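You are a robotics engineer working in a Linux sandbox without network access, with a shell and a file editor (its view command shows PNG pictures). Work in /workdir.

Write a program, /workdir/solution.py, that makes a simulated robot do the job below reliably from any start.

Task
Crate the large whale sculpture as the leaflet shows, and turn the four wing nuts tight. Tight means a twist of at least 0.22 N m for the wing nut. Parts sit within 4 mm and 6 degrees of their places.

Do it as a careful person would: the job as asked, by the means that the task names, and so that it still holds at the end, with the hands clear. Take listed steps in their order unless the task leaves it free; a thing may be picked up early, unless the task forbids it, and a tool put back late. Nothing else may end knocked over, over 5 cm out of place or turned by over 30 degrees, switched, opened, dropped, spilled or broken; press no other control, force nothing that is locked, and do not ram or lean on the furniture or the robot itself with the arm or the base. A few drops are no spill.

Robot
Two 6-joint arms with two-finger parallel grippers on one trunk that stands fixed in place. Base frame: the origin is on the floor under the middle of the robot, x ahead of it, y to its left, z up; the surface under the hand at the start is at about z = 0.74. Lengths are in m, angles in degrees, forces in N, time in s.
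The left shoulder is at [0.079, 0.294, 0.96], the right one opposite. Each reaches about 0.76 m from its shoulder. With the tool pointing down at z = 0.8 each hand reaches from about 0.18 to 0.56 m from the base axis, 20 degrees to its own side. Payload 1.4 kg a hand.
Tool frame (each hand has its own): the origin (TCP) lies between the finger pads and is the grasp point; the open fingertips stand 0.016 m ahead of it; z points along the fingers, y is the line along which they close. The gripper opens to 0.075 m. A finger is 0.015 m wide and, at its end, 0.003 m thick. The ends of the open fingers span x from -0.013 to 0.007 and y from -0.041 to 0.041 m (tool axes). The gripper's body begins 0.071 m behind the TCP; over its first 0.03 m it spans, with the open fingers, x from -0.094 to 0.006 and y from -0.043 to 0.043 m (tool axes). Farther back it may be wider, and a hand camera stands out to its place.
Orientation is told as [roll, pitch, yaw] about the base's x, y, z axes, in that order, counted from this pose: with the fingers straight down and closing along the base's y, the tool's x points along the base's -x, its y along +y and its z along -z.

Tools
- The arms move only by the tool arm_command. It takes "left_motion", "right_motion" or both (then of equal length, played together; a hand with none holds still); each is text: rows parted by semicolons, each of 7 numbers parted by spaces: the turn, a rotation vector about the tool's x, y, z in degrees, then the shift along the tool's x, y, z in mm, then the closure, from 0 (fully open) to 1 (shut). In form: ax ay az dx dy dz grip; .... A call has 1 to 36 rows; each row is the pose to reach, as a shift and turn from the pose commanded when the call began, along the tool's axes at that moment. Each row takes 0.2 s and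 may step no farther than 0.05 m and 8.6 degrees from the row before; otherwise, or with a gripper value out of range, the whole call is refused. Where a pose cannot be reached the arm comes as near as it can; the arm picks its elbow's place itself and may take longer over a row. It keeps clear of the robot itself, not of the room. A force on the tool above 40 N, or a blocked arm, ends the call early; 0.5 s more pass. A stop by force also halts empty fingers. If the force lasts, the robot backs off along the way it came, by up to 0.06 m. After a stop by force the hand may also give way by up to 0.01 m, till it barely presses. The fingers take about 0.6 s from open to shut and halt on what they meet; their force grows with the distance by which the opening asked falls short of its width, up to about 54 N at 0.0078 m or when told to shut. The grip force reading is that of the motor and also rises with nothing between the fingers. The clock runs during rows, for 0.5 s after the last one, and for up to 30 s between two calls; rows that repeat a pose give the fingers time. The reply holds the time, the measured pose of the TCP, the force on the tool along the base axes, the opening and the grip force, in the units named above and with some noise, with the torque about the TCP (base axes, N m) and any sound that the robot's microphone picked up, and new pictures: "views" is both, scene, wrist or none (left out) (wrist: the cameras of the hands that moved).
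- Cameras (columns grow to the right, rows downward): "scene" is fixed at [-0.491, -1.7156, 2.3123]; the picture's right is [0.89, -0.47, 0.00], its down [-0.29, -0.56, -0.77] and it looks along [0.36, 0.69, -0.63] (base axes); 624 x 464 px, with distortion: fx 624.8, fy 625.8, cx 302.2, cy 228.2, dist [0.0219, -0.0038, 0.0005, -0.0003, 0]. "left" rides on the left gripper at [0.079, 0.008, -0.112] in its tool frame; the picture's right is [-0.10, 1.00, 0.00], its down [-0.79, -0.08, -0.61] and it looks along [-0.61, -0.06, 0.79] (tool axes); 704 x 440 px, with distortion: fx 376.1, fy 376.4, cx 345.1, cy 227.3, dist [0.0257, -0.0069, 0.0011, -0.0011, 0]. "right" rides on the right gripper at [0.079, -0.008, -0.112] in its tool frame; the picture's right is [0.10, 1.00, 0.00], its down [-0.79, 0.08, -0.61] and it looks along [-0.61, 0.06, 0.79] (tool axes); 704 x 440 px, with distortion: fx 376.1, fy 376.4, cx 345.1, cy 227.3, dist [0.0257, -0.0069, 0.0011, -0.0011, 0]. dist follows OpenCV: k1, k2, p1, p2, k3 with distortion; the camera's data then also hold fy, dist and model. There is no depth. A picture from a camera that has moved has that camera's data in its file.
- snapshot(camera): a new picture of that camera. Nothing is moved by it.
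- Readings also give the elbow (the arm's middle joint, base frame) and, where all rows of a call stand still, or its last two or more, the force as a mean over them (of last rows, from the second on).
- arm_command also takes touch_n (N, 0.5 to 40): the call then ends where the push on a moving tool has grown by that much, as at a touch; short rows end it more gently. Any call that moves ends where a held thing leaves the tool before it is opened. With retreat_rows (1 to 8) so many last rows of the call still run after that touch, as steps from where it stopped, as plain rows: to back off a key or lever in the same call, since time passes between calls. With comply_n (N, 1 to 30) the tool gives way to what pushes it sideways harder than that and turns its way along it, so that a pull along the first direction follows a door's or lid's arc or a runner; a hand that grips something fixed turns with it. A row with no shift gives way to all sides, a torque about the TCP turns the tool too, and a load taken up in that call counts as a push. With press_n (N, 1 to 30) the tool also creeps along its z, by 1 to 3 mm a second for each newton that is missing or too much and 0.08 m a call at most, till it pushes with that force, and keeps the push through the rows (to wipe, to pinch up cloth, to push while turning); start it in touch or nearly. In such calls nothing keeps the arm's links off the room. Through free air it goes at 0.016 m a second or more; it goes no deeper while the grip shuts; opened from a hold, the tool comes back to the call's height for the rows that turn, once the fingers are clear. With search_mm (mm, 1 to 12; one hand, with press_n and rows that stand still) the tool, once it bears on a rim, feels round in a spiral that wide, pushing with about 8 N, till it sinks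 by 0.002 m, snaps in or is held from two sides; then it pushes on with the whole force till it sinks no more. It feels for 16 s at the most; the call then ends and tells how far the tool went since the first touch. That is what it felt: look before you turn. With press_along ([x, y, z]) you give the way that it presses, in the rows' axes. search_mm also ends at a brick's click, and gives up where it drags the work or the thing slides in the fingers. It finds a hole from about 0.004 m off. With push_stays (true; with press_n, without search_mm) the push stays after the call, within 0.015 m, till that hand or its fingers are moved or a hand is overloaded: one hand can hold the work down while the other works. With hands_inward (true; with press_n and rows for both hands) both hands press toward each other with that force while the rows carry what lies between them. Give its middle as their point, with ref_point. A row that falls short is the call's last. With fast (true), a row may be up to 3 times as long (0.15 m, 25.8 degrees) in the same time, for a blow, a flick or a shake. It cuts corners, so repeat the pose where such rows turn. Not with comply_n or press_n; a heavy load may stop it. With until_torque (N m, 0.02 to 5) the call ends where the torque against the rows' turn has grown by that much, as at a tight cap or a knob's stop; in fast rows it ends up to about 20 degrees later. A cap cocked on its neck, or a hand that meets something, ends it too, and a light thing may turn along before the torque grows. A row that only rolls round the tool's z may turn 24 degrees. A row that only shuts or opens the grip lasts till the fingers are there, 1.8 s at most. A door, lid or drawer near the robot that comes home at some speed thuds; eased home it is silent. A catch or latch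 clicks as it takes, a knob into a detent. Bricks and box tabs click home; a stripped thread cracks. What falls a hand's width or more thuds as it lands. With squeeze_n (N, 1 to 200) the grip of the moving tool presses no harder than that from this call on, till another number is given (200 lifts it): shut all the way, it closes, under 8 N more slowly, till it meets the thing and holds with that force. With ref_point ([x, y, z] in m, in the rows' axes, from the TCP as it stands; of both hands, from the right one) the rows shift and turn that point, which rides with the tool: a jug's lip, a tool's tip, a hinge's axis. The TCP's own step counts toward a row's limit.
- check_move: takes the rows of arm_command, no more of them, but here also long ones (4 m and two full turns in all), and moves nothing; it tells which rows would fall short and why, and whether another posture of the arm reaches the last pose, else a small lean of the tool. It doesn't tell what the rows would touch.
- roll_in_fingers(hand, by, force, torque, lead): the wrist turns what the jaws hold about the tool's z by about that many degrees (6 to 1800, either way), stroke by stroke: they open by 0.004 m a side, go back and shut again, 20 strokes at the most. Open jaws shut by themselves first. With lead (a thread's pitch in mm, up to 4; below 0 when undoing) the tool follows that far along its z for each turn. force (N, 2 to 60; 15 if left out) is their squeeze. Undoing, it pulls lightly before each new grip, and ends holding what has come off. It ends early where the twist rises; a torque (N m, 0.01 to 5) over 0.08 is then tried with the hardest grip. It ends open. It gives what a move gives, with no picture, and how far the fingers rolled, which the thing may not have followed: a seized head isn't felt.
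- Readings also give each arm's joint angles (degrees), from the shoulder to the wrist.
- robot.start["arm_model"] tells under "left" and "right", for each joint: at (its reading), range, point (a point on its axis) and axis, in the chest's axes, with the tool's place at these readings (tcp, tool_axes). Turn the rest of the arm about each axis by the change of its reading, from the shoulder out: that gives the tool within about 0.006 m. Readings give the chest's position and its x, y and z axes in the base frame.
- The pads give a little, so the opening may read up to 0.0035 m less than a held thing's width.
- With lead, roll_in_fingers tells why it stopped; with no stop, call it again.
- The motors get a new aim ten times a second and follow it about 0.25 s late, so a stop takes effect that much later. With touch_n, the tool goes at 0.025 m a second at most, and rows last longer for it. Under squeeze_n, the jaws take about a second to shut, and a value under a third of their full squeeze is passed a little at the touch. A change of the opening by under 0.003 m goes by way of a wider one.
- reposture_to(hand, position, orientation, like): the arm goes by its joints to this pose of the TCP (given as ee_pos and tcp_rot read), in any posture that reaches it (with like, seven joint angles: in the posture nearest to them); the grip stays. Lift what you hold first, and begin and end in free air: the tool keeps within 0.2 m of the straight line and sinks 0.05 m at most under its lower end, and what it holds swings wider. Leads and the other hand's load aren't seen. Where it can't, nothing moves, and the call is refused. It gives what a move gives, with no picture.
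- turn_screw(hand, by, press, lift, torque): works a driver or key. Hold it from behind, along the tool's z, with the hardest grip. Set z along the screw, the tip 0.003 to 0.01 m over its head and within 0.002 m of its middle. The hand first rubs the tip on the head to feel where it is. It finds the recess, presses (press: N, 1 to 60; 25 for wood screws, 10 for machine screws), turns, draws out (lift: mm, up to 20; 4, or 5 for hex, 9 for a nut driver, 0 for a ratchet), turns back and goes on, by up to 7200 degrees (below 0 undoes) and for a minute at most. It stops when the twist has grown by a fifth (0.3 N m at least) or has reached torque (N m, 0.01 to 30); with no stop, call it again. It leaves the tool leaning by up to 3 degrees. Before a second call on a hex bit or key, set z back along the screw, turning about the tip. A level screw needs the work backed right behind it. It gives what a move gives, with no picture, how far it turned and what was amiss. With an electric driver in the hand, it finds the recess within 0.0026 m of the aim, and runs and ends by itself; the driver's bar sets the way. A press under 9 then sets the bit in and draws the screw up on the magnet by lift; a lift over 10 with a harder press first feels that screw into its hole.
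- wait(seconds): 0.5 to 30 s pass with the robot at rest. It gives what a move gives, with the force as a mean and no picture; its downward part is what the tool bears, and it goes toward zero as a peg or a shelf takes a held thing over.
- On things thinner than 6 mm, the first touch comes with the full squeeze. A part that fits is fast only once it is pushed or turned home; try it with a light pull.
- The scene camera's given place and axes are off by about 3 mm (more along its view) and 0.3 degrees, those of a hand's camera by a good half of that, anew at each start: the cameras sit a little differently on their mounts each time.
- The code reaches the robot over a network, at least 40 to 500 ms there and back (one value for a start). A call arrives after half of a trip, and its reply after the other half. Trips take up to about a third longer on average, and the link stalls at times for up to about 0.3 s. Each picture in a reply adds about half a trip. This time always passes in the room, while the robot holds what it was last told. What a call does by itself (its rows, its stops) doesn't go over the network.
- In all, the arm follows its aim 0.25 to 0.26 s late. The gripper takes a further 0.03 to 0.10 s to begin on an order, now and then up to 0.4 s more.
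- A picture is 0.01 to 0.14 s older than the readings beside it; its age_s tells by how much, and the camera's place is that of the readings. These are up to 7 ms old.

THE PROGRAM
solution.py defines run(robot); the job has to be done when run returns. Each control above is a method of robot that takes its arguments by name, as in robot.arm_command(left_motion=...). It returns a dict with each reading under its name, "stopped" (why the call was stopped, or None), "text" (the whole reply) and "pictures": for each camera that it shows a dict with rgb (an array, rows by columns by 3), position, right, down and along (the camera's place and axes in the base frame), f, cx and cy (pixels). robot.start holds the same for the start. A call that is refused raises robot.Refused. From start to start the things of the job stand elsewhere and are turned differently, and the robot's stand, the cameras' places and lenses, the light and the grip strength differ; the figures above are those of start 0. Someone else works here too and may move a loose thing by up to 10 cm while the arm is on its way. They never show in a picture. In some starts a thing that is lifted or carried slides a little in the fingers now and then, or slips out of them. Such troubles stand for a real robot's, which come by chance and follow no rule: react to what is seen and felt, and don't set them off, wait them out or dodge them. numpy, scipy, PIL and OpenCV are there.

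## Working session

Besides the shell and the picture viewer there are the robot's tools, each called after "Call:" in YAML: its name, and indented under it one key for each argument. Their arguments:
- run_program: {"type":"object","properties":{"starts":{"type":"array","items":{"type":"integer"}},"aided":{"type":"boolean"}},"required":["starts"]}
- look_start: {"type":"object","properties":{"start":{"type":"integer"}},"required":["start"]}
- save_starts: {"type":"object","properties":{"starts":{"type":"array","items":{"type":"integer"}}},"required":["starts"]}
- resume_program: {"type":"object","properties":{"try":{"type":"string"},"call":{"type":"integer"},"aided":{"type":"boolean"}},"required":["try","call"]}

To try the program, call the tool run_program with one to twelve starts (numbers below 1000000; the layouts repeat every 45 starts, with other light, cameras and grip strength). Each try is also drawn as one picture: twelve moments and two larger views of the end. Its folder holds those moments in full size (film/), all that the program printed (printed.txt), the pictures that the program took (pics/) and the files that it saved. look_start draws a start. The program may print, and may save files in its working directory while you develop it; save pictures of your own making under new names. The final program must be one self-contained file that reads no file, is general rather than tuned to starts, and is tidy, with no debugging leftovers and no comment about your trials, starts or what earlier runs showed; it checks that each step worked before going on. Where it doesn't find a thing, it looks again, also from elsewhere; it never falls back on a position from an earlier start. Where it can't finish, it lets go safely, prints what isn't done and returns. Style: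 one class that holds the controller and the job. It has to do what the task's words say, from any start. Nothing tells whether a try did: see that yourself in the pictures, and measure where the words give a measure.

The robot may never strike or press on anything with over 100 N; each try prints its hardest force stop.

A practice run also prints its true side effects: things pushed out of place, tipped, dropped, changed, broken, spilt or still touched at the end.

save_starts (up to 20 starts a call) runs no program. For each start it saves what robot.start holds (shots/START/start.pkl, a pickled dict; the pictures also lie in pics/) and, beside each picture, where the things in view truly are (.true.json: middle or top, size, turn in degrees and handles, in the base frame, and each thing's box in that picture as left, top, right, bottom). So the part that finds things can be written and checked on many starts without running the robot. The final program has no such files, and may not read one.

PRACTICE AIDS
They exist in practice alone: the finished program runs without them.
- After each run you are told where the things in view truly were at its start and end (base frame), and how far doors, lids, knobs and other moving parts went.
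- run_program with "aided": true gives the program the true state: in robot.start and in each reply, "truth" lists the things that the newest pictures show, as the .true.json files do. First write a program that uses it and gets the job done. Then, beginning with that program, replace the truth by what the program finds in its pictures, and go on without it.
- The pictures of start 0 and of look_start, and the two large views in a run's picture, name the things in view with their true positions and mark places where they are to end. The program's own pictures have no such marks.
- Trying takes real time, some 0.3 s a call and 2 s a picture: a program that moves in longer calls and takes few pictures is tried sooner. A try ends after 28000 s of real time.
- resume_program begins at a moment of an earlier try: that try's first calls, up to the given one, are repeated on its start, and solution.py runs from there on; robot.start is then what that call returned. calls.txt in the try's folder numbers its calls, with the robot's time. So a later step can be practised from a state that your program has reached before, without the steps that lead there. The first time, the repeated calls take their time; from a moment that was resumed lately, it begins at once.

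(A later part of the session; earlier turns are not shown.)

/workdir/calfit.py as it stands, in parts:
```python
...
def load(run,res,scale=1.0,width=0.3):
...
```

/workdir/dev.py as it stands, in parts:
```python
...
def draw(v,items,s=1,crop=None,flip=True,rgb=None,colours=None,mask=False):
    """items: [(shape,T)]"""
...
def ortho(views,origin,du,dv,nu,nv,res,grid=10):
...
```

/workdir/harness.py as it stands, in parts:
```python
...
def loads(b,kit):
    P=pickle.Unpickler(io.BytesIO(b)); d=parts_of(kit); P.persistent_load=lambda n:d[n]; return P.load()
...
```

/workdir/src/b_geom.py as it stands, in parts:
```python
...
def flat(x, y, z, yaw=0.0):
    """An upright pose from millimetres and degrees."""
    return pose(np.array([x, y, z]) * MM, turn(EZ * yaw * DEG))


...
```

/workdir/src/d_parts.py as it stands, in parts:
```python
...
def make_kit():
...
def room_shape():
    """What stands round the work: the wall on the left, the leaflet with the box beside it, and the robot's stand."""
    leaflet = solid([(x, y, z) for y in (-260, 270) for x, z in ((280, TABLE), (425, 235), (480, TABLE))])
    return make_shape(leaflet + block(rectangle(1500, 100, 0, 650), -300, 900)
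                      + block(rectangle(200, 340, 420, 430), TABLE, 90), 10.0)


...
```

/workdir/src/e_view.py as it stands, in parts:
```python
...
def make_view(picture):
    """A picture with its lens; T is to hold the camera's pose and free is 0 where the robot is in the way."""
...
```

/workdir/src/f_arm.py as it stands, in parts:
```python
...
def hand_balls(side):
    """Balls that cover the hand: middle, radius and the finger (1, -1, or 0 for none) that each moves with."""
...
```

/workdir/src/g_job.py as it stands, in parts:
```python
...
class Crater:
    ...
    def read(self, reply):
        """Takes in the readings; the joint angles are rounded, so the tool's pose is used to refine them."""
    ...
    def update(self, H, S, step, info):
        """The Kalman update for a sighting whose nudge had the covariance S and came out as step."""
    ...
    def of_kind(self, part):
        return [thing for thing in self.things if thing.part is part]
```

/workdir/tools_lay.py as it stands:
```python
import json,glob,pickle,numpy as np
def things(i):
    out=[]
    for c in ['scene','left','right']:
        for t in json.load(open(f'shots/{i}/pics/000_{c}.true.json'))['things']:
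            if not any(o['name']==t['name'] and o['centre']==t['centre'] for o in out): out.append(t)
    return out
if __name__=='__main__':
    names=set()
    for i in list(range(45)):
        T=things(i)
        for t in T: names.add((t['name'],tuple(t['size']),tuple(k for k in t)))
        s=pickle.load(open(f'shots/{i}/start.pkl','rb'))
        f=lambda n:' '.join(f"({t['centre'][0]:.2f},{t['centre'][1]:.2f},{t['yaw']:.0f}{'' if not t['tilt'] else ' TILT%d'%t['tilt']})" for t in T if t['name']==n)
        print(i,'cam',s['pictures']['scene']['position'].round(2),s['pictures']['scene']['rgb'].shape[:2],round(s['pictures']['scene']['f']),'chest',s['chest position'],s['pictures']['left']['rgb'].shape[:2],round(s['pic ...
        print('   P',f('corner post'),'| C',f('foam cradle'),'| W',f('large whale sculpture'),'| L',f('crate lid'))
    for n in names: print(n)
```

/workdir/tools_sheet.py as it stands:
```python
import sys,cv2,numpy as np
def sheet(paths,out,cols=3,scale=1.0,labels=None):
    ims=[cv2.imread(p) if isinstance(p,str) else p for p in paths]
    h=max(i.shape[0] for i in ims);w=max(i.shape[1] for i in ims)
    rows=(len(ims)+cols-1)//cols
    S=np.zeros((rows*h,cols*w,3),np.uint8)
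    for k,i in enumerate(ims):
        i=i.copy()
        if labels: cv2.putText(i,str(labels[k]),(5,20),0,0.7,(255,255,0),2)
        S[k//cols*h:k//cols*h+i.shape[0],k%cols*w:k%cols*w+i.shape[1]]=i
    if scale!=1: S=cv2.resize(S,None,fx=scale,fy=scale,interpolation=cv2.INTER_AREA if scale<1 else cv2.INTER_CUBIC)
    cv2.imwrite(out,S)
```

Call:
run_program:
  starts: [7,0,3]

```text
start 7: the program ran to its end; ended at 142 s after 64 calls; force stops 0; side effects: none; picture: runs/010_start7/film.png
truly, at the start (base frame, m): foam cradle middle [0.586, 0.155, 0.758], turned 105.0 degrees; foam cradle middle [0.623, -0.034, 0.758], turned -82.0 degrees; large whale sculpture middle [0.628, 0.326, 0.761], turned -22.0 degrees; corner post middle [0.503, -0.21, 0.787], turned -33.0 degrees; corner post middle [0.306, -0.102, 0.787], turned -180.0 degrees; corner post middle [0.609, -0.173, 0.787], turned -91.0 degrees; corner post middle [0.584, -0.236, 0.787], turned -9.0 degrees; long slat middle [0.382, 0.284, 0.768], turned -2.0 degrees; long slat middle [0.381, 0.25, 0.768], turned -2.0 degrees; long slat middle [0.38, 0.216, 0.768], turned -2.0 degrees; long slat middle [0.379, 0.182, 0.768], turned -2.0 degrees; short slat middle [0.345, 0.487, 0.768], turned 6.0 degrees; short slat middle [0.349, 0.454, 0.768], turned 6.0 degrees; short slat middle [0.352, 0.42, 0.768], turned 6.0 degrees; short slat middle [0.356, 0.386, 0.768], turned 6.0 degrees; crate lid middle [0.527, -0.43, 0.756], turned 104.0 degrees
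truly, at the end (base frame, m): foam cradle middle [0.586, 0.155, 0.758], turned 105.0 degrees; foam cradle middle [0.623, -0.034, 0.758], turned -82.0 degrees; large whale sculpture middle [0.628, 0.326, 0.761], turned -22.0 degrees; corner post middle [0.503, -0.21, 0.787], turned -33.0 degrees; corner post middle [0.306, -0.102, 0.787], turned -180.0 degrees; corner post middle [0.609, -0.173, 0.787], turned -91.0 degrees; corner post middle [0.584, -0.236, 0.787], turned -9.0 degrees; long slat middle [0.382, 0.284, 0.768], turned -2.0 degrees; long slat middle [0.381, 0.25, 0.768], turned -2.0 degrees; long slat middle [0.38, 0.216, 0.768], turned -2.0 degrees; long slat middle [0.379, 0.182, 0.768], turned -2.0 degrees; short slat middle [0.345, 0.487, 0.768], turned 6.0 degrees; short slat middle [0.349, 0.454, 0.768], turned 6.0 degrees; short slat middle [0.352, 0.42, 0.768], turned 6.0 degrees; short slat middle [0.356, 0.386, 0.768], turned 6.0 degrees; crate lid middle [0.527, -0.43, 0.756], turned 104.0 degrees
[52 111] survey not found: whale
[52 111] bench [[-210. -600.]
 [ 255.  570.]] base at [447.5  -15.08 770.55]
[64 142] end cpu 25 wall 128

start 0: the program ran to its end; ended at 158 s after 65 calls; force stops 0; side effects: none; picture: runs/010_start0/film.png
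truly, at the start (base frame, m): foam cradle middle [0.523, 0.049, 0.758], turned -131.0 degrees; foam cradle middle [0.533, -0.057, 0.758], turned 141.0 degrees; large whale sculpture middle [0.522, 0.321, 0.761], turned 130.0 degrees; corner post middle [0.22, -0.189, 0.761], turned 0.0 degrees; corner post middle [0.259, -0.316, 0.787], turned -165.0 degrees; corner post middle [0.234, -0.094, 0.787], turned -15.0 degrees; corner post middle [0.497, -0.261, 0.787], turned 44.0 degrees; long slat middle [0.29, 0.24, 0.768], turned -3.0 degrees; long slat middle [0.288, 0.206, 0.768], turned -3.0 degrees; long slat middle [0.286, 0.173, 0.768], turned -3.0 degrees; long slat middle [0.285, 0.139, 0.768], turned -3.0 degrees; short slat middle [0.278, 0.417, 0.768], turned 22.0 degrees; short slat middle [0.291, 0.386, 0.768], turned 22.0 degrees; short slat middle [0.304, 0.354, 0.768], turned 22.0 degrees; short slat middle [0.316, 0.323, 0.768], turned 22.0 degrees; crate lid middle [0.367, -0.54, 0.756], turned 0.0 degrees
truly, at the end (base frame, m): foam cradle middle [0.523, 0.049, 0.758], turned -131.0 degrees; foam cradle middle [0.533, -0.057, 0.758], turned 141.0 degrees; large whale sculpture middle [0.522, 0.321, 0.761], turned 130.0 degrees; corner post middle [0.22, -0.189, 0.761], turned 0.0 degrees; corner post middle [0.259, -0.316, 0.787], turned -165.0 degrees; corner post middle [0.234, -0.094, 0.787], turned -15.0 degrees; corner post middle [0.497, -0.261, 0.787], turned 44.0 degrees; long slat middle [0.29, 0.24, 0.768], turned -3.0 degrees; long slat middle [0.288, 0.206, 0.768], turned -3.0 degrees; long slat middle [0.286, 0.173, 0.768], turned -3.0 degrees; long slat middle [0.285, 0.139, 0.768], turned -3.0 degrees; short slat middle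 [0.278, 0.417, 0.768], turned 22.0 degrees; short slat middle [0.291, 0.386, 0.768], turned 22.0 degrees; short slat middle [0.304, 0.354, 0.768], turned 22.0 degrees; short slat middle [0.316, 0.323, 0.768], turned 22.0 degrees; crate lid middle [0.367, -0.54, 0.756], turned 0.0 degrees
[52 125] survey not found: whale
[52 125] bench [[-225. -600.]
 [ 255.  570.]] base at [349.67 -64.01 766.67]
[65 158] end cpu 32 wall 146

start 3: the program ran to its end; ended at 147 s after 70 calls; force stops 0; side effects: none; picture: runs/010_start3/film.png
truly, at the start (base frame, m): foam cradle middle [0.573, -0.148, 0.758], turned 25.0 degrees; foam cradle middle [0.555, -0.075, 0.758], turned 59.0 degrees; large whale sculpture middle [0.569, 0.064, 0.761], turned -169.0 degrees; corner post middle [0.287, -0.275, 0.787], turned 153.0 degrees; corner post middle [0.424, -0.353, 0.787], turned -130.0 degrees; corner post middle [0.517, -0.35, 0.787], turned 71.0 degrees; corner post middle [0.241, -0.424, 0.787], turned -150.0 degrees; long slat middle [0.344, 0.138, 0.768], turned 0.0 degrees; long slat middle [0.344, 0.104, 0.768], turned 0.0 degrees; long slat middle [0.344, 0.07, 0.768], turned 0.0 degrees; long slat middle [0.344, 0.036, 0.768], turned 0.0 degrees; short slat middle [0.375, 0.319, 0.768], turned -18.0 degrees; short slat middle [0.365, 0.287, 0.768], turned -18.0 degrees; short slat middle [0.354, 0.255, 0.768], turned -18.0 degrees; short slat middle [0.343, 0.223, 0.768], turned -18.0 degrees; crate lid middle [0.485, -0.54, 0.756], turned 2.0 degrees
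truly, at the end (base frame, m): foam cradle middle [0.573, -0.148, 0.758], turned 25.0 degrees; foam cradle middle [0.555, -0.075, 0.758], turned 59.0 degrees; large whale sculpture middle [0.569, 0.064, 0.761], turned -169.0 degrees; corner post middle [0.287, -0.275, 0.787], turned 153.0 degrees; corner post middle [0.424, -0.353, 0.787], turned -130.0 degrees; corner post middle [0.517, -0.35, 0.787], turned 71.0 degrees; corner post middle [0.241, -0.424, 0.787], turned -150.0 degrees; long slat middle [0.344, 0.138, 0.768], turned 0.0 degrees; long slat middle [0.344, 0.104, 0.768], turned 0.0 degrees; long slat middle [0.344, 0.07, 0.768], turned 0.0 degrees; long slat middle [0.344, 0.036, 0.768], turned 0.0 degrees; short slat middle [0.343, 0.223, 0.768], turned -18.0 degrees; crate lid middle [0.485, -0.54, 0.756], turned 2.0 degrees; wing nut middle [0.269, -0.064, 0.749], turned -25.0 degrees; wing nut middle [0.232, -0.292, 0.749], turned 75.0 degrees; wing nut middle [0.269, -0.02, 0.749], turned 164.0 degrees
[45 90] bench [[-210. -600.]
 [ 255.  570.]] base at [ 418.48 -161.08  764.47]
[70 147] end cpu 30 wall 142
```

```bash
cd /workdir && cat > show.py <<'E'
from dev import *
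import harness as H
class Run:
    def __init__(s,name,kit=None):
        s.dir='/workdir/runs/'+name; s.kit=kit or make_kit(); s.log,s.shots=H.loads(open(s.dir+'/log.pkl','rb').read(),s.kit)
    def view(s,sh):
        if isinstance(sh,int): sh=[x for x in s.shots if x['n']==sh][0]
        f=s.dir+'/pics/%03d_%s'%(sh['n'],sh['arm'])
        p=json.load(open(f+'.json')); p=p.get('camera',p)
        p['rgb']=cv2.imread(f+'.png')[...,::-1]; p.setdefault('f',p.get('fx'))
        v=make_view(p); v.T=sh['T']; v.free=cv2.imdecode(sh['free'],0); v.sh=sh; v.rgb=p['rgb']; v.items=[(pt.shape,T) for pt,T in sh['things']]; v.arm=Record(mat=None)
        return v
    def state(s,name='end'):
        f=sorted(glob.glob(s.dir+'/ck_%s_*.pkl'%name))[-1] if not name.endswith('.pkl') else s.dir+'/'+name
        J=Crater.__new__(Crater); vars(J).update(H.loads(open(f,'rb').read(),s.kit)); J.kit=s.kit; J.room=room_shape()
        for arm in J.arms: arm.balls=hand_balls(arm.side)
        return J
fmt=H.fmt
if __name__=='__main__':
    # show.py run n1,n2,.. [cols] [scale] [crop x0,y0,x1,y1] [raw]
    R=Run(sys.argv[1]); a=sys.argv[2]
    ns=[x['n'] for x in R.shots if int(a.split('-')[0])<=x['n']<=int(a.split('-')[1])] if '-' in a else [int(x) for x in a.split(',')]
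    cols=int(sys.argv[3]) if len(sys.argv)>3 else 3; sc=float(sys.argv[4]) if len(sys.argv)>4 else 0.7
    crop=[int(x) for x in sys.argv[5].split(',')] if len(sys.argv)>5 and ',' in sys.argv[5] else None
    ims=[]
    for n in ns:
        v=R.view(n); ims.append(draw(v,[] if 'raw' in sys.argv else v.items,max(sc,1),crop,rgb=v.rgb,mask='mask' in sys.argv))
    sheet(ims,'/workdir/tmp/a.png',cols,min(sc,1),ns)
E
cat runs/010_start3/trace.txt | cut -c1-150 | head -60; grep -A5 detect runs/010_start0/trace.txt | cut -c1-120| head -40; head -c 600 runs/010_start3/pics/003_left.json; python show.py 010_start3 1-45 4 0.5
```

```text
[3 5]   track left base ok share 0.97 seen 610 sur 4 [-70.38 -86.62  -9.93   1.34   0.66  -4.13]
[6 10]   track right base ok share 0.95 seen 547 sur 2 [-15.12 -15.42  -9.27  -1.42   2.89   1.51]
[8 14]   track right base ok share 0.97 seen 595 sur 4 [-1.55 -1.13 -3.1  -0.67  0.16  0.2 ]
[11 20]   track left base ok share 0.92 seen 132 sur 3 [-1.74 -2.49 -1.84  0.27  0.08 -0.33]
[13 23]   track left base ok share 0.98 seen 220 sur 8 [ 4.55 -3.63  1.99 -0.22 -0.14  0.06]
[16 29]   track right base ok share 0.96 seen 170 sur 1 [-0.37 -1.63 -0.76 -0.1   0.01 -0.01]
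[18 32]   track right base ok share 0.90 seen 84 sur 0 [ 0.21 -0.81  0.12  0.02  0.04 -0.  ]
[24 43]   track right base ok share 0.94 seen 477 sur 1 [-0.37 -1.64 -1.36 -0.28  0.03  0.01]
[26 47]   track right base ok share 0.96 seen 172 sur 0 [-0.47  0.21 -0.69  0.01  0.11  0.02]
[26 47] detect long rack 4.0s 
      (-65.0 252.4 -27.4|0.3 -0.2 -0.2) share 0.86 merit 730 lead 730
[26 47] detect short rack 2.2s 
      (-49.3 436.9 -27.3|-0.2 0.0 161.5) share 0.65 merit 147 lead 147
[26 47] detect lid 2.1s 
      (76.2 -378.6 -26.9|-0.1 -0.0 2.2) share 0.85 merit 710 lead 710
[26 47] detect whale 0.9s
[26 47] detect post 2.8s 
      (108.1 -187.7 -26.8|0.0 -0.1 71.6) share 0.92 merit 290 lead 68 
      (-121.9 -112.9 -26.4|0.1 0.0 153.1) share 0.86 merit 221 lead 61
[26 47] detect post 2.9s
[26 47] detect cradle 0.9s 
      (164.4 14.2 -25.5|0.2 -0.2 24.5) share 0.89 merit 113 lead 113 
      (146.2 87.1 -25.3|0.2 -0.1 58.8) share 0.85 merit 99 lead 99
[26 47] detect nut 0.9s 
      (-140.6 142.4 -25.7|0.0 0.0 165.9) share 0.88 merit 69 lead 69 
      (-201.7 53.6 -25.5|-0.0 -0.0 111.8) share 0.89 merit 55 lead 55 
      (-140.7 98.7 -25.5|-0.0 0.0 160.0) share 0.86 merit 52 lead 52 
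      (-177.1 -130.0 -25.1|0.0 0.0 83.0) share 0.80 merit 46 lead 46
[32 72] detect whale 0.9s
[32 72] detect post 1.8s 
      (-168.0 -261.6 -25.6|0.0 0.0 -149.6) share 0.95 merit 186 lead 57 
      (263.7 -146.0 -24.6|-0.1 0.2 -1.2) share 0.61 merit 27 lead 16
[35 80]   track left base ok share 0.78 seen 174 sur 1 [ 0.01  0.31 -0.39  0.12 -0.25 -0.15]
[37 82]   track left base ok share 0.76 seen 180 sur 1 [ 0.23 -0.3  -0.18  0.02 -0.01 -0.03]
[39 84]   track left base ok share 0.75 seen 178 sur 1 [-0.02  0.06 -0.39  0.05  0.03 -0.01]
[39 84] detect whale 1.2s
[41 87]   track left base ok share 0.73 seen 180 sur 2 [-0.02 -0.24  0.11 -0.01  0.01 -0.01]
[43 88]   track left base ok share 0.74 seen 179 sur 9 [ 0.31  0.61 -0.36  0.05  0.02  0.03]
[45 90]   track left base ok share 0.74 seen 180 sur 5 [-0.05 -0.32  0.26 -0.02 -0.01 -0.01]
[45 90] detect whale 1.5s 
      (154.4 223.6 -25.5|0.0 0.1 -172.4) share 0.63 merit 99 lead 99
[45 90] bench [[-210. -600.]
 [ 255.  570.]] base at [ 418.48 -161.08  764.47]
[48 97]   track right post ok share 0.59 seen 87 sur 2 [ 0.21 -4.01 -1.3  -0.17  0.07  0.32]
[53 107]   track left base ok share 1.00 seen 123 sur 14 [ 2.83  4.41 -3.79  0.35 -0.12  0.02]
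[53 107]   track left cradle ok share 0.94 seen 91 sur 1 [-0.15  1.25  0.43  0.02  0.02  0.36]
[53 107]   track left cradle ok share 0.91 seen 121 sur 0 [ 0.14  0.74 -0.05  0.05 -0.08  0.78]
[55 110]   track left base ok share 1.00 seen 11 sur 0 [ 0.02  0.66 -0.46  0.07  0.05  0.04]
[55 110]   track left cradle ok share 0.91 seen 29 sur 2 [ 0.32  0.91  0.74 -0.1  -0.06  0.22]
[55 110]   track left cradle ok share 0.89 seen 118 sur 3 [ 0.59  1.46  0.81  0.13 -0.09 -0.01]
[57 113]   track left cradle ok share 1.00 seen 35 sur 5 [ 1.72 -2.56  2.23 -0.32 -0.02  0.12]
[59 118]   track left base NO share 0.49 seen 544 sur 1 [0. 0. 0. 0. 0. 0.]
[59 118]   track left long rack ok share 0.89 seen 43 sur 1 [-0.94  3.68 -0.65  0.11 -0.03  0.31]
[59 118]   track left cradle ok share 0.68 seen 29 sur 0 [-0.07  0.29 -0.55  0.07  0.02 -0.07]
[59 118]   track left cradle ok share 0.73 seen 52 sur 1 [ 0.42  0.63 -0.14  0.02  0.01 -0.02]
[61 124]   track left cradle ok share 0.88 seen 83 sur 1 [ 1.1  -1.01  0.8  -0.14 -0.08  0.07]
[63 127]   track left base ok share 0.98 seen 234 sur 3 [ 0.07  0.18 -0.88  0.1   0.07  0.3 ]
[63 127]   track left cradle ok share 0.97 seen 56 sur 1 [ 0.3   0.6   0.22  0.    0.01 -0.  ]
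[63 127]   track left cradle ok share 0.94 seen 100 sur 0 [ 0.32  0.27  0.07  0.01 -0.02  0.08]
[66 135]   track right base ok share 0.97 seen 144 sur 2 [-1.    0.31  0.47  0.33  0.1   0.06]
[24 51] detect long rack 4.5s 
      (-72.2 254.2 -27.3|-0.2 0.2 177.0) share 0.96 merit 885 lead 885
[24 51] detect short rack 2.3s 
      (-62.1 434.2 -25.3|0.7 -0.4 22.0) share 0.94 merit 534 lead 534
[24 51] detect lid 2.6s 
      (8.5 -479.9 -25.0|0.0 -0.1 -0.0) share 0.60 merit 140 lead 140
[24 51] detect whale 0.8s
[24 51] detect post 2.9s 
      (-125.1 -31.3 -25.7|0.1 0.1 -13.8) share 0.90 merit 185 lead 56 
      (-98.8 -252.2 -25.1|0.4 -0.1 -165.4) share 0.93 merit 169 lead 33 
      (136.7 -198.3 -25.4|0.1 0.2 41.5) share 0.71 merit 133 lead 112
[24 51] detect post 3.8s 
      (-92.5 -136.1 -11.3|-89.9 0.1 79.2) share 0.64 merit 57 lead 24
[24 51] detect cradle 2.1s 
      (164.0 111.5 -24.7|0.2 -0.2 49.0) share 0.88 merit 112 lead 112 
      (174.0 5.7 -26.6|0.1 0.1 141.3) share 0.94 merit 85 lead 85
[24 51] detect nut 2.0s 
      (-177.3 72.8 -25.5|0.0 0.1 146.3) share 0.83 merit 73 lead 73 
      (139.7 -283.7 -25.7|-0.0 0.0 73.9) share 0.85 merit 50 lead 50 
      (183.8 200.4 -25.5|-0.0 0.0 115.5) share 0.76 merit 47 lead 47 
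      (-122.8 -85.4 -26.0|-0.0 0.0 112.6) share 0.76 merit 30 lead 30
[26 74]   track right base ok share 0.98 seen 264 sur 2 [-0.59  0.68  0.15  0.1   0.04  0.07]
--
[31 85] detect whale 0.9s
[33 89]   track left base ok share 0.97 seen 39 sur 2 [-0.48 -2.05  0.79 -0.17  0.02 -0.07]
[39 104]   track left base ok share 0.86 seen 393 sur 1 [ 0.34 -1.3   1.64 -0.14 -0.16 -0.03]
[39 104] detect whale 1.0s
[41 109]   track left base ok share 0.98 seen 189 sur 1 [-0.19 -0.55  0.31 -0.05 -0.04  0.02]
[44 115]   track right base ok share 0.91 seen 521 sur 9 [ 0.09 -0.56 -2.12 -0.44  0.08  0.02]
[46 117]   track right base ok share 0.91 seen 530 sur 9 [-0.25  0.65  0.48 -0.02 -0.01  0.04]
[46 117] detect whale 1.2s
[48 120]   track right base ok share 0.91 seen 530 sur 10 [-0.18 -0.33 -0.33 -0.08  0.02  0.01]
[50 122]   track right base ok share 0.92 seen 530 sur 4 [-0.15 -0.09 -0.18 -0.04  0.02  0.01]
[52 125]   track right base ok share 0.92 seen 404 sur 0 [ 0.1  -0.2  -0.27 -0.06 -0.02  0.  ]
[52 125] detect whale 1.4s
[52 125] survey not found: whale
[52 125] bench [[-225. -600.]
 [ 255.  570.]] base at [349.67 -64.01 766.67]
[58 139]   track right lid ok share 0.97 seen 95 sur 0 [-1.18 -0.33  0.26 -0.16  0.04  0.06]
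[60 144]   track right lid ok share 0.96 seen 57 sur 1 [ 1.76  0.78 -0.11 -0.04 -0.13  0.14]
{"position": [0.2164, 0.0721, 1.1205], "right": [0.5424, 0.8396, 0.0325], "down": [0.4269, -0.3087, 0.85], "along": [0.7236, -0.4471, -0.5258], "f": 376.1, "cx": 345.1, "cy": 227.3, "fy": 376.4, "dist": [0.0257, -0.0069, 0.0011, -0.0011, 0], "model": "radial", "age_s": 0.043}Traceback (most recent call last):
  File "/workdir/show.py", line 27, in <module>
    v=R.view(n); ims.append(draw(v,[] if 'raw' in sys.argv else v.items,max(sc,1),crop,rgb=v.rgb,mask='mask' in sys.argv))
  File "/workdir/show.py", line 9, in view
    p=json.load(open(f+'.json')); p=p.get('camera',p)
                ~~~~^^^^^^^^^^^
FileNotFoundError: [Errno 2] No such file or directory: '/workdir/runs/010_start3/pics/006_right.json'
```

View /workdir/tmp/a.png

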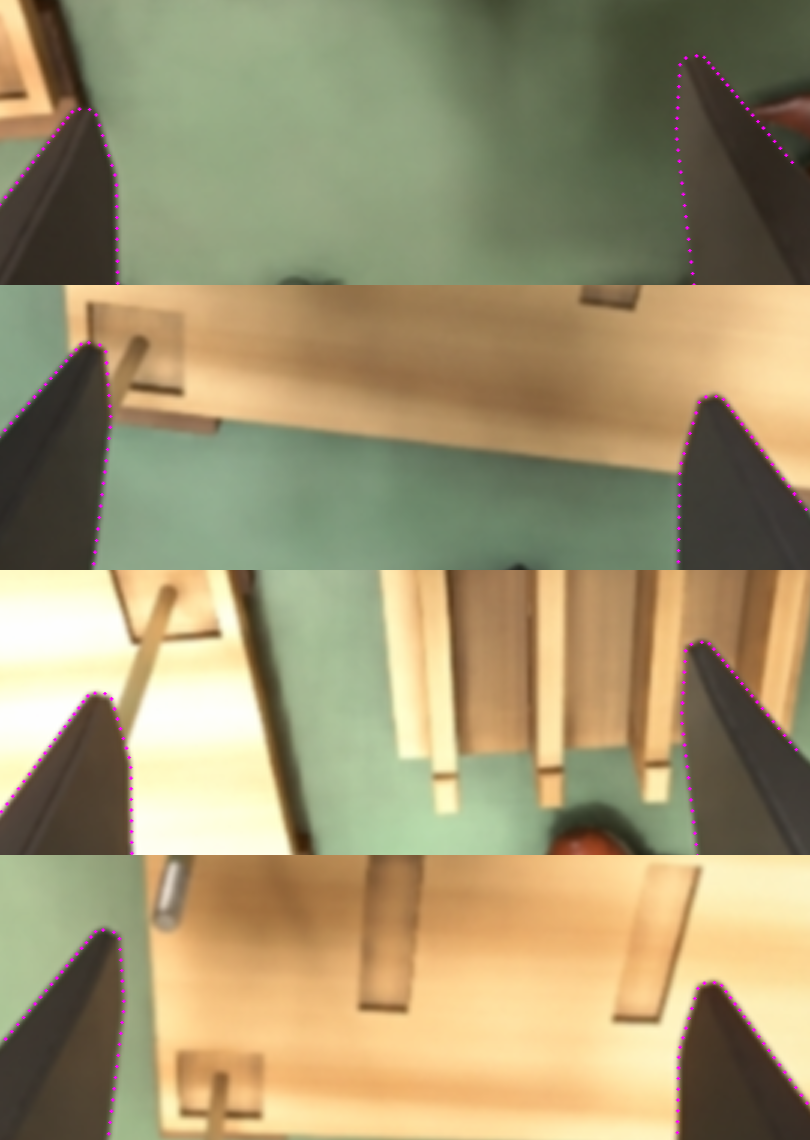

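```bash
cd /workdir && ls runs/010_start3/pics/*.png | xargs -n1 basename | tr '\n' ' '; python -c "
from show import *
R=Run('010_start3'); print([(x['n'],x['arm'][0]) for x in R.shots]); print(R.log[2][3]['text'])"; head -12 runs/010_start3/calls.txt
```

```text
000_left.png 000_right.png 000_scene.png 003_left.png 007_right.png 010_right.png 014_left.png 016_left.png 020_right.png 023_right.png 027_left.png 031_right.png 033_right.png 036_right.png 038_right.png 041_right.png 045_left.png 047_left.png 050_left.png 052_left.png 054_left.png 057_left.png 061_right.png 064_right.png 068_left.png 070_left.png 073_left.png 075_left.png 078_left.png 081_left.png 085_right.png 087_right.png 090_right.png [(3, 'l'), (6, 'r'), (8, 'r'), (11, 'l'), (13, 'l'), (16, 'r'), (18, 'r'), (21, 'l'), (24, 'r'), (26, 'r'), (28, 'r'), (30, 'r'), (32, 'r'), (35, 'l'), (37, 'l'), (39, 'l'), (41, 'l'), (43, 'l'), (45, 'l'), (48, 'r'), (50, 'r'), (53, 'l'), (55, 'l'), (57, 'l'), (59, 'l'), (61, 'l'), (63, 'l'), (66, 'r'), (68, 'r'), (70, 'r')]
clock: 4.6
left_ee_pos: [0.3141, 0.0128, 1.0422]
left_tcp_rot: [-0.1, -20.7, -27.6]
left_wrist_force: [0.6, -0.8, -0.3]
left_mean force: [0.64, -0.76, -0.19]
left_torque: [0.0, 0.03, 0.0]
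left_gripper_width: 0.0001
left_grip_force: 43.6
left_joint angles: [49.4, 17.8, 0.0, 69.5, 73.4, 97.4, 20.5]
left_elbow: [0.1232, 0.2236, 1.2118]
right_ee_pos: [0.2426, -0.3279, 1.0517]
right_tcp_rot: [-0.6, -17.3, -8.0]
right_wrist_force: [0.8, 0.7, 0.6]
right_mean force: [1.07, 0.44, 0.85]
right_torque: [-0.03, 0.0, -0.03]
right_gripper_width: 0.0751
right_grip_force: 0.0
right_joint angles: [-8.1, -22.4, 0.0, 105.3, 79.8, 90.5, -0.1]
right_elbow: [-0.0184, -0.2909, 1.2008]
left joints allow a turn about the tool's z of: [140.0, -100.0]
chest position: [0.0001, -0.0001, 0.96]
chest axes: [[1.0, 0.0, 0.0], [0.0, 1.0, 0.0], [0.0, 0.0, 1.0]]
1 1.9 s arm_command
2 3.8 s arm_command
3 4.6 s arm_command
4 7.8 s arm_command
5 9.6 s arm_command
6 10.4 s arm_command
7 13.5 s arm_command
8 14.3 s arm_command
9 16.4 s arm_command
10 19.1 s arm_command
11 19.9 s arm_command
12 21.9 s arm_command
```

```bash
cd /workdir && python - <<'E'
s=open('show.py').read()
s=s.replace("        f=s.dir+'/pics/%03d_%s'%(sh['n'],sh['arm'])\n","        F=sorted(glob.glob(s.dir+'/pics/*.png'),key=lambda f:int(f.split('/')[-1].split('_')[0]))[-len(s.shots):]\n        f=F[[x['n'] for x in s.shots].index(sh['n'])][:-4]; assert f.endswith(sh['arm'])\n")
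open('show.py','w').write(s)
E
python show.py 010_start3 1-45 4 0.5
```

```text
(no output)
```

View /workdir/tmp/a.png

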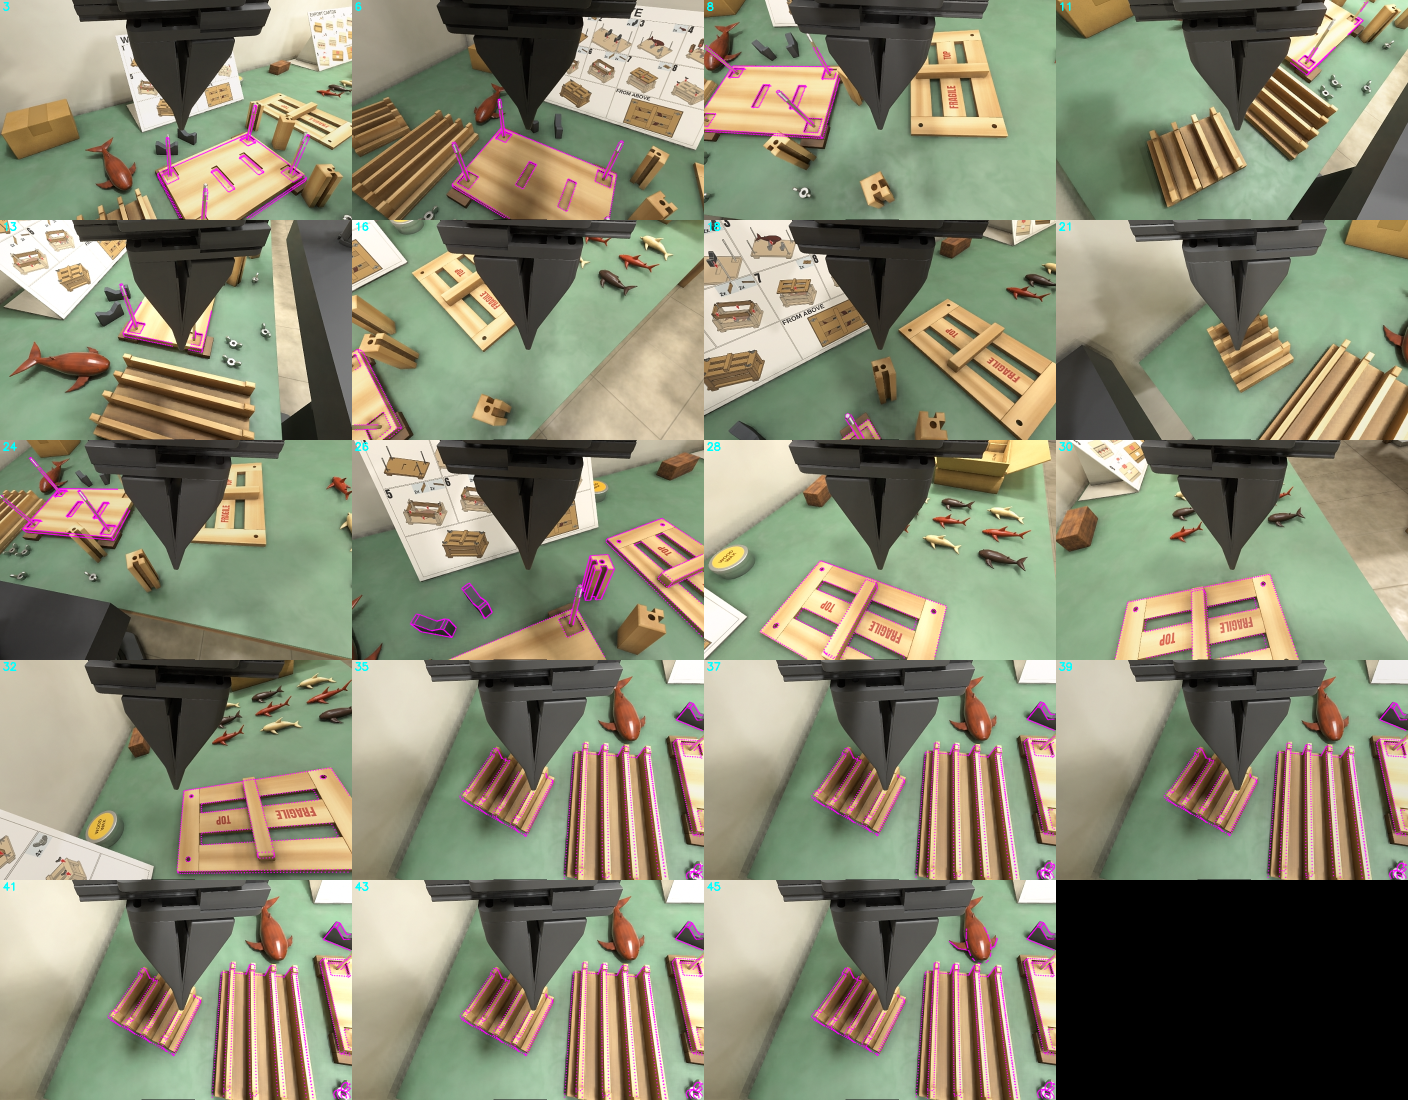

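```bash
cd /workdir && python show.py 010_start3 48-70 3 0.7 raw
```

```text
(no output)
```

View /workdir/tmp/a.png

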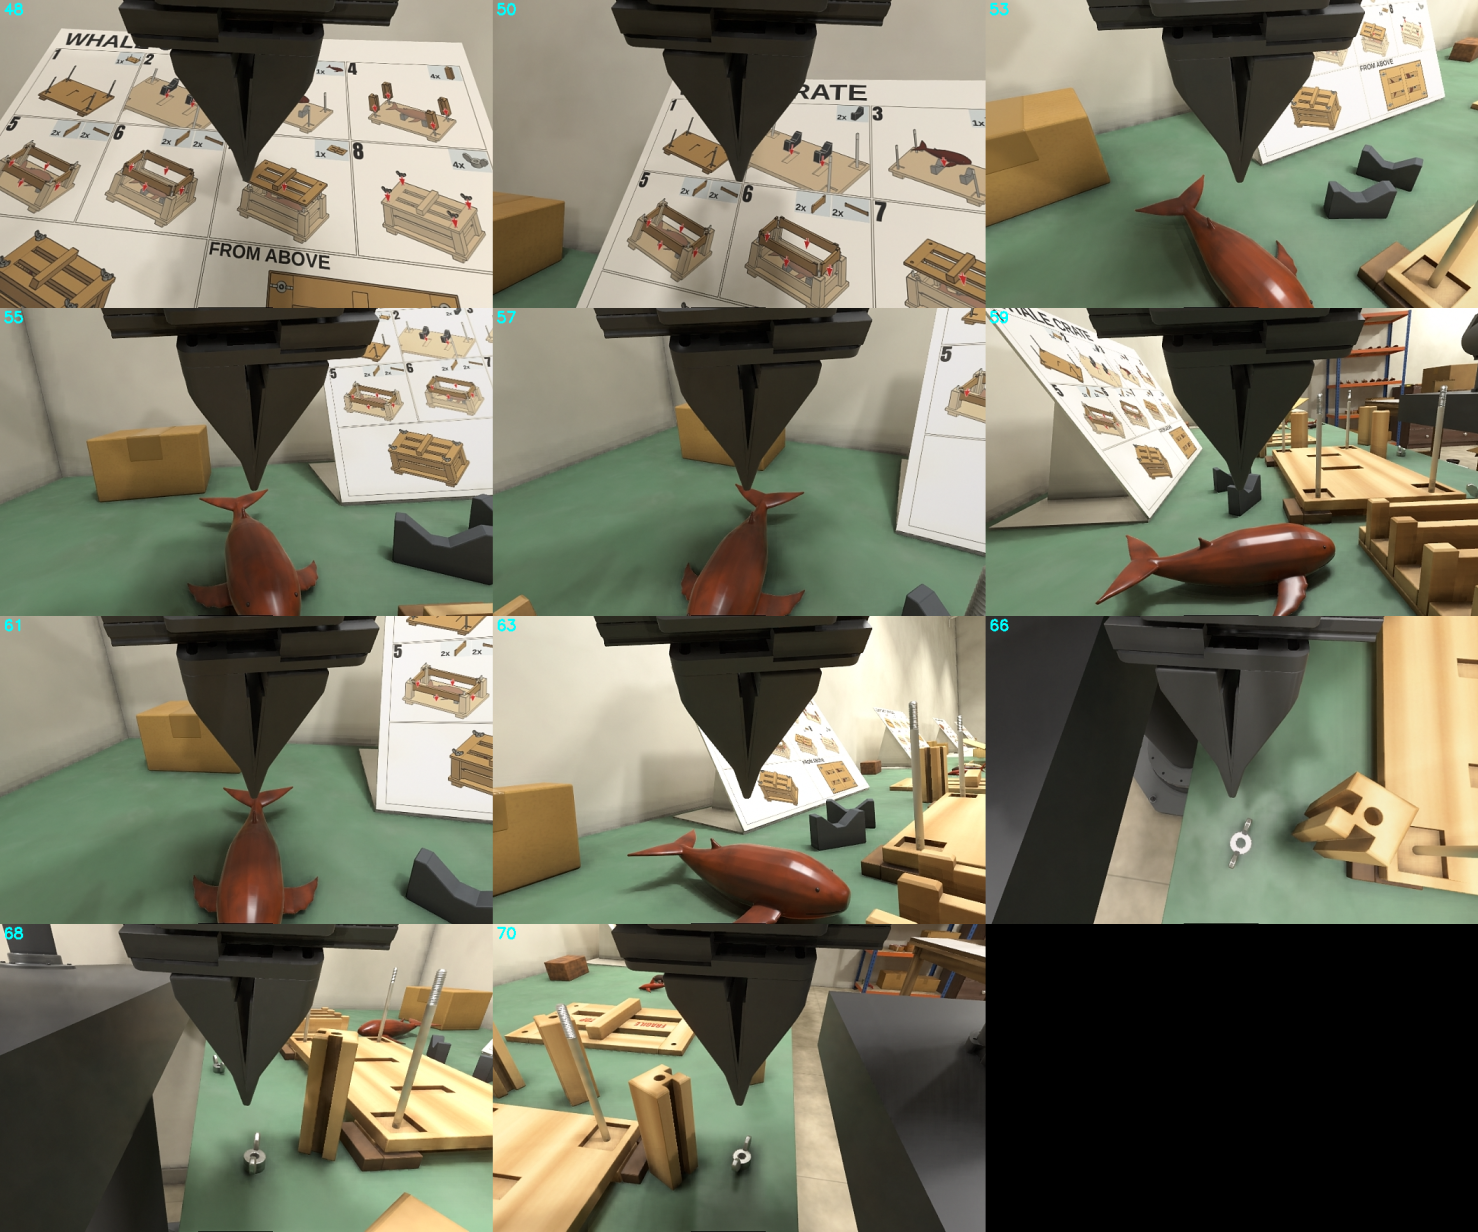

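```bash
cd /workdir && cat > t_w.py <<'E'
from show import *
R=Run('010_start3'); J=R.state(); W=J.of_kind(R.kit.whale)[0].T; print(fmt(W))
W=flat(159.5,225.5,TABLE,-169)
def loc(n):
    v=R.view(n); v.T=inv(W)@v.T; v.free[3:-3,3:-3]=1; return v
ims=[ortho([loc(n)],(-100,70,z),(1,0,0),(0,-1,0),200,140,0.3) for n,z in((13,21),(35,21))]
ims+=[ortho([loc(n)],(-100,0,80),(1,0,0),(0,0,-1),200,110,0.3) for n in(59,63)]
for n in (13,35,59,63): print(n,loc(n).T[:3,3]/MM)
sheet(ims,'tmp/a.png',2)
E
python t_w.py; python - <<'E'
import sys; sys.path.insert(0,'/workdir')
from tools_lay import *
import os; os.chdir('/workdir')
print([t for t in things(3) if 'whale' in t['name']])
for i in range(47):
    for t in things(i):
        if 'nut' in t['name']: print(t); break
    else: continue
    break
E
```

```text
(154.4 223.6 -25.5|0.0 0.1 -172.4)
13 [ 244.44 -162.02  327.38]
35 [ 295.18 -168.46  340.32]
59 [ -21.57 -180.35  138.69]
63 [ 123.35 -158.17  107.33]
[{'name': 'large whale sculpture', 'centre': [0.569, 0.064, 0.761], 'size': [0.166, 0.1, 0.041], 'yaw': -169.0, 'tilt': 0, 'foot_top_z': [0.74, 0.781], 'box': [261, 118, 317, 163]}]
{'name': 'wing nut', 'centre': [0.282, 0.302, 0.749], 'size': [0.036, 0.016, 0.019], 'yaw': -45.0, 'tilt': 0, 'foot_top_z': [0.74, 0.759], 'box': [162, 182, 172, 188]}
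```

View /workdir/tmp/a.png

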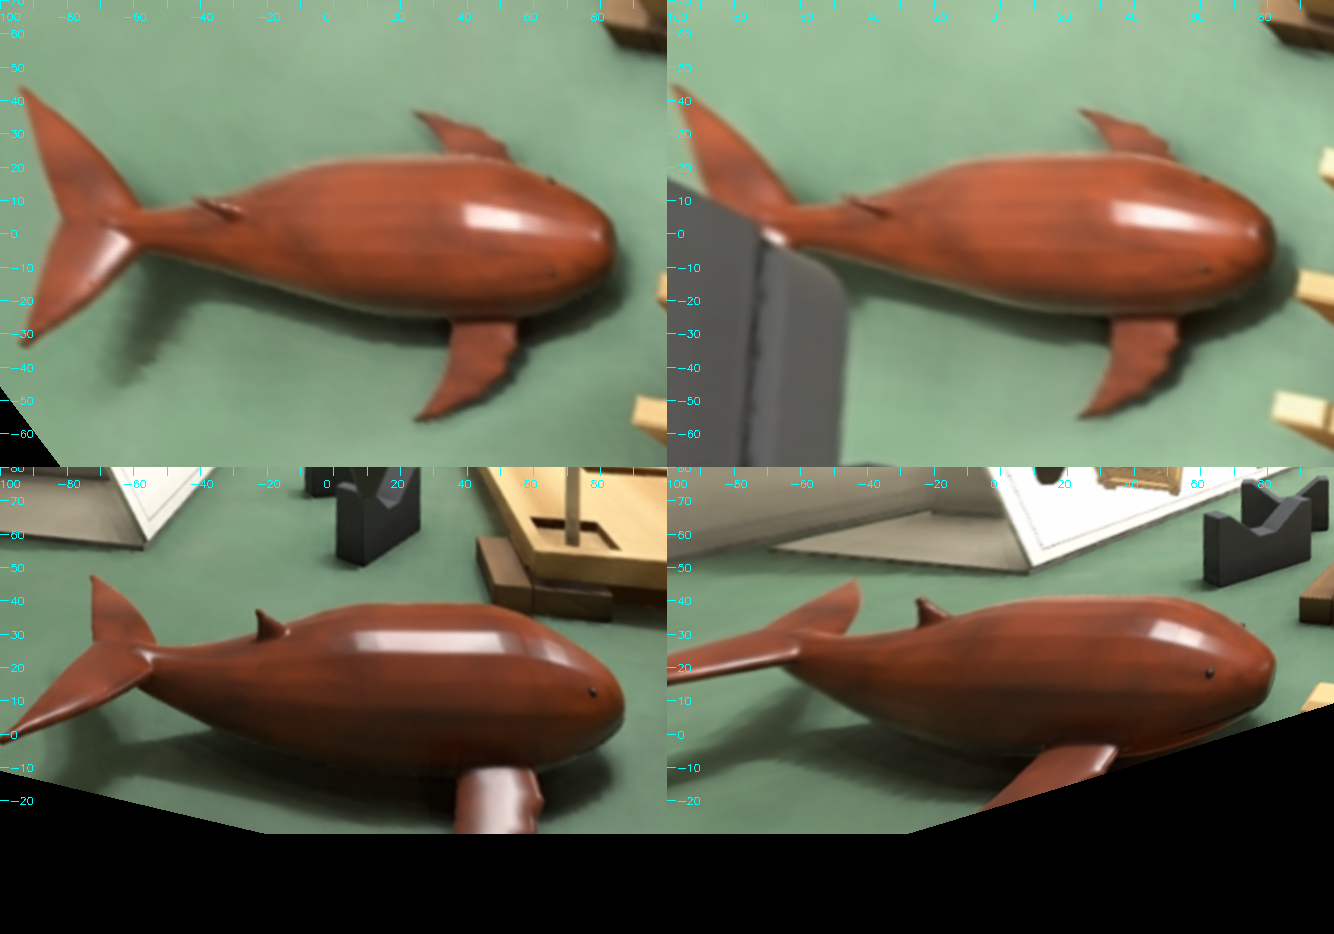

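```bash
cd /workdir && python show.py 010_start3 35,59,63,53 2 1.0
```

```text
(no output)
```

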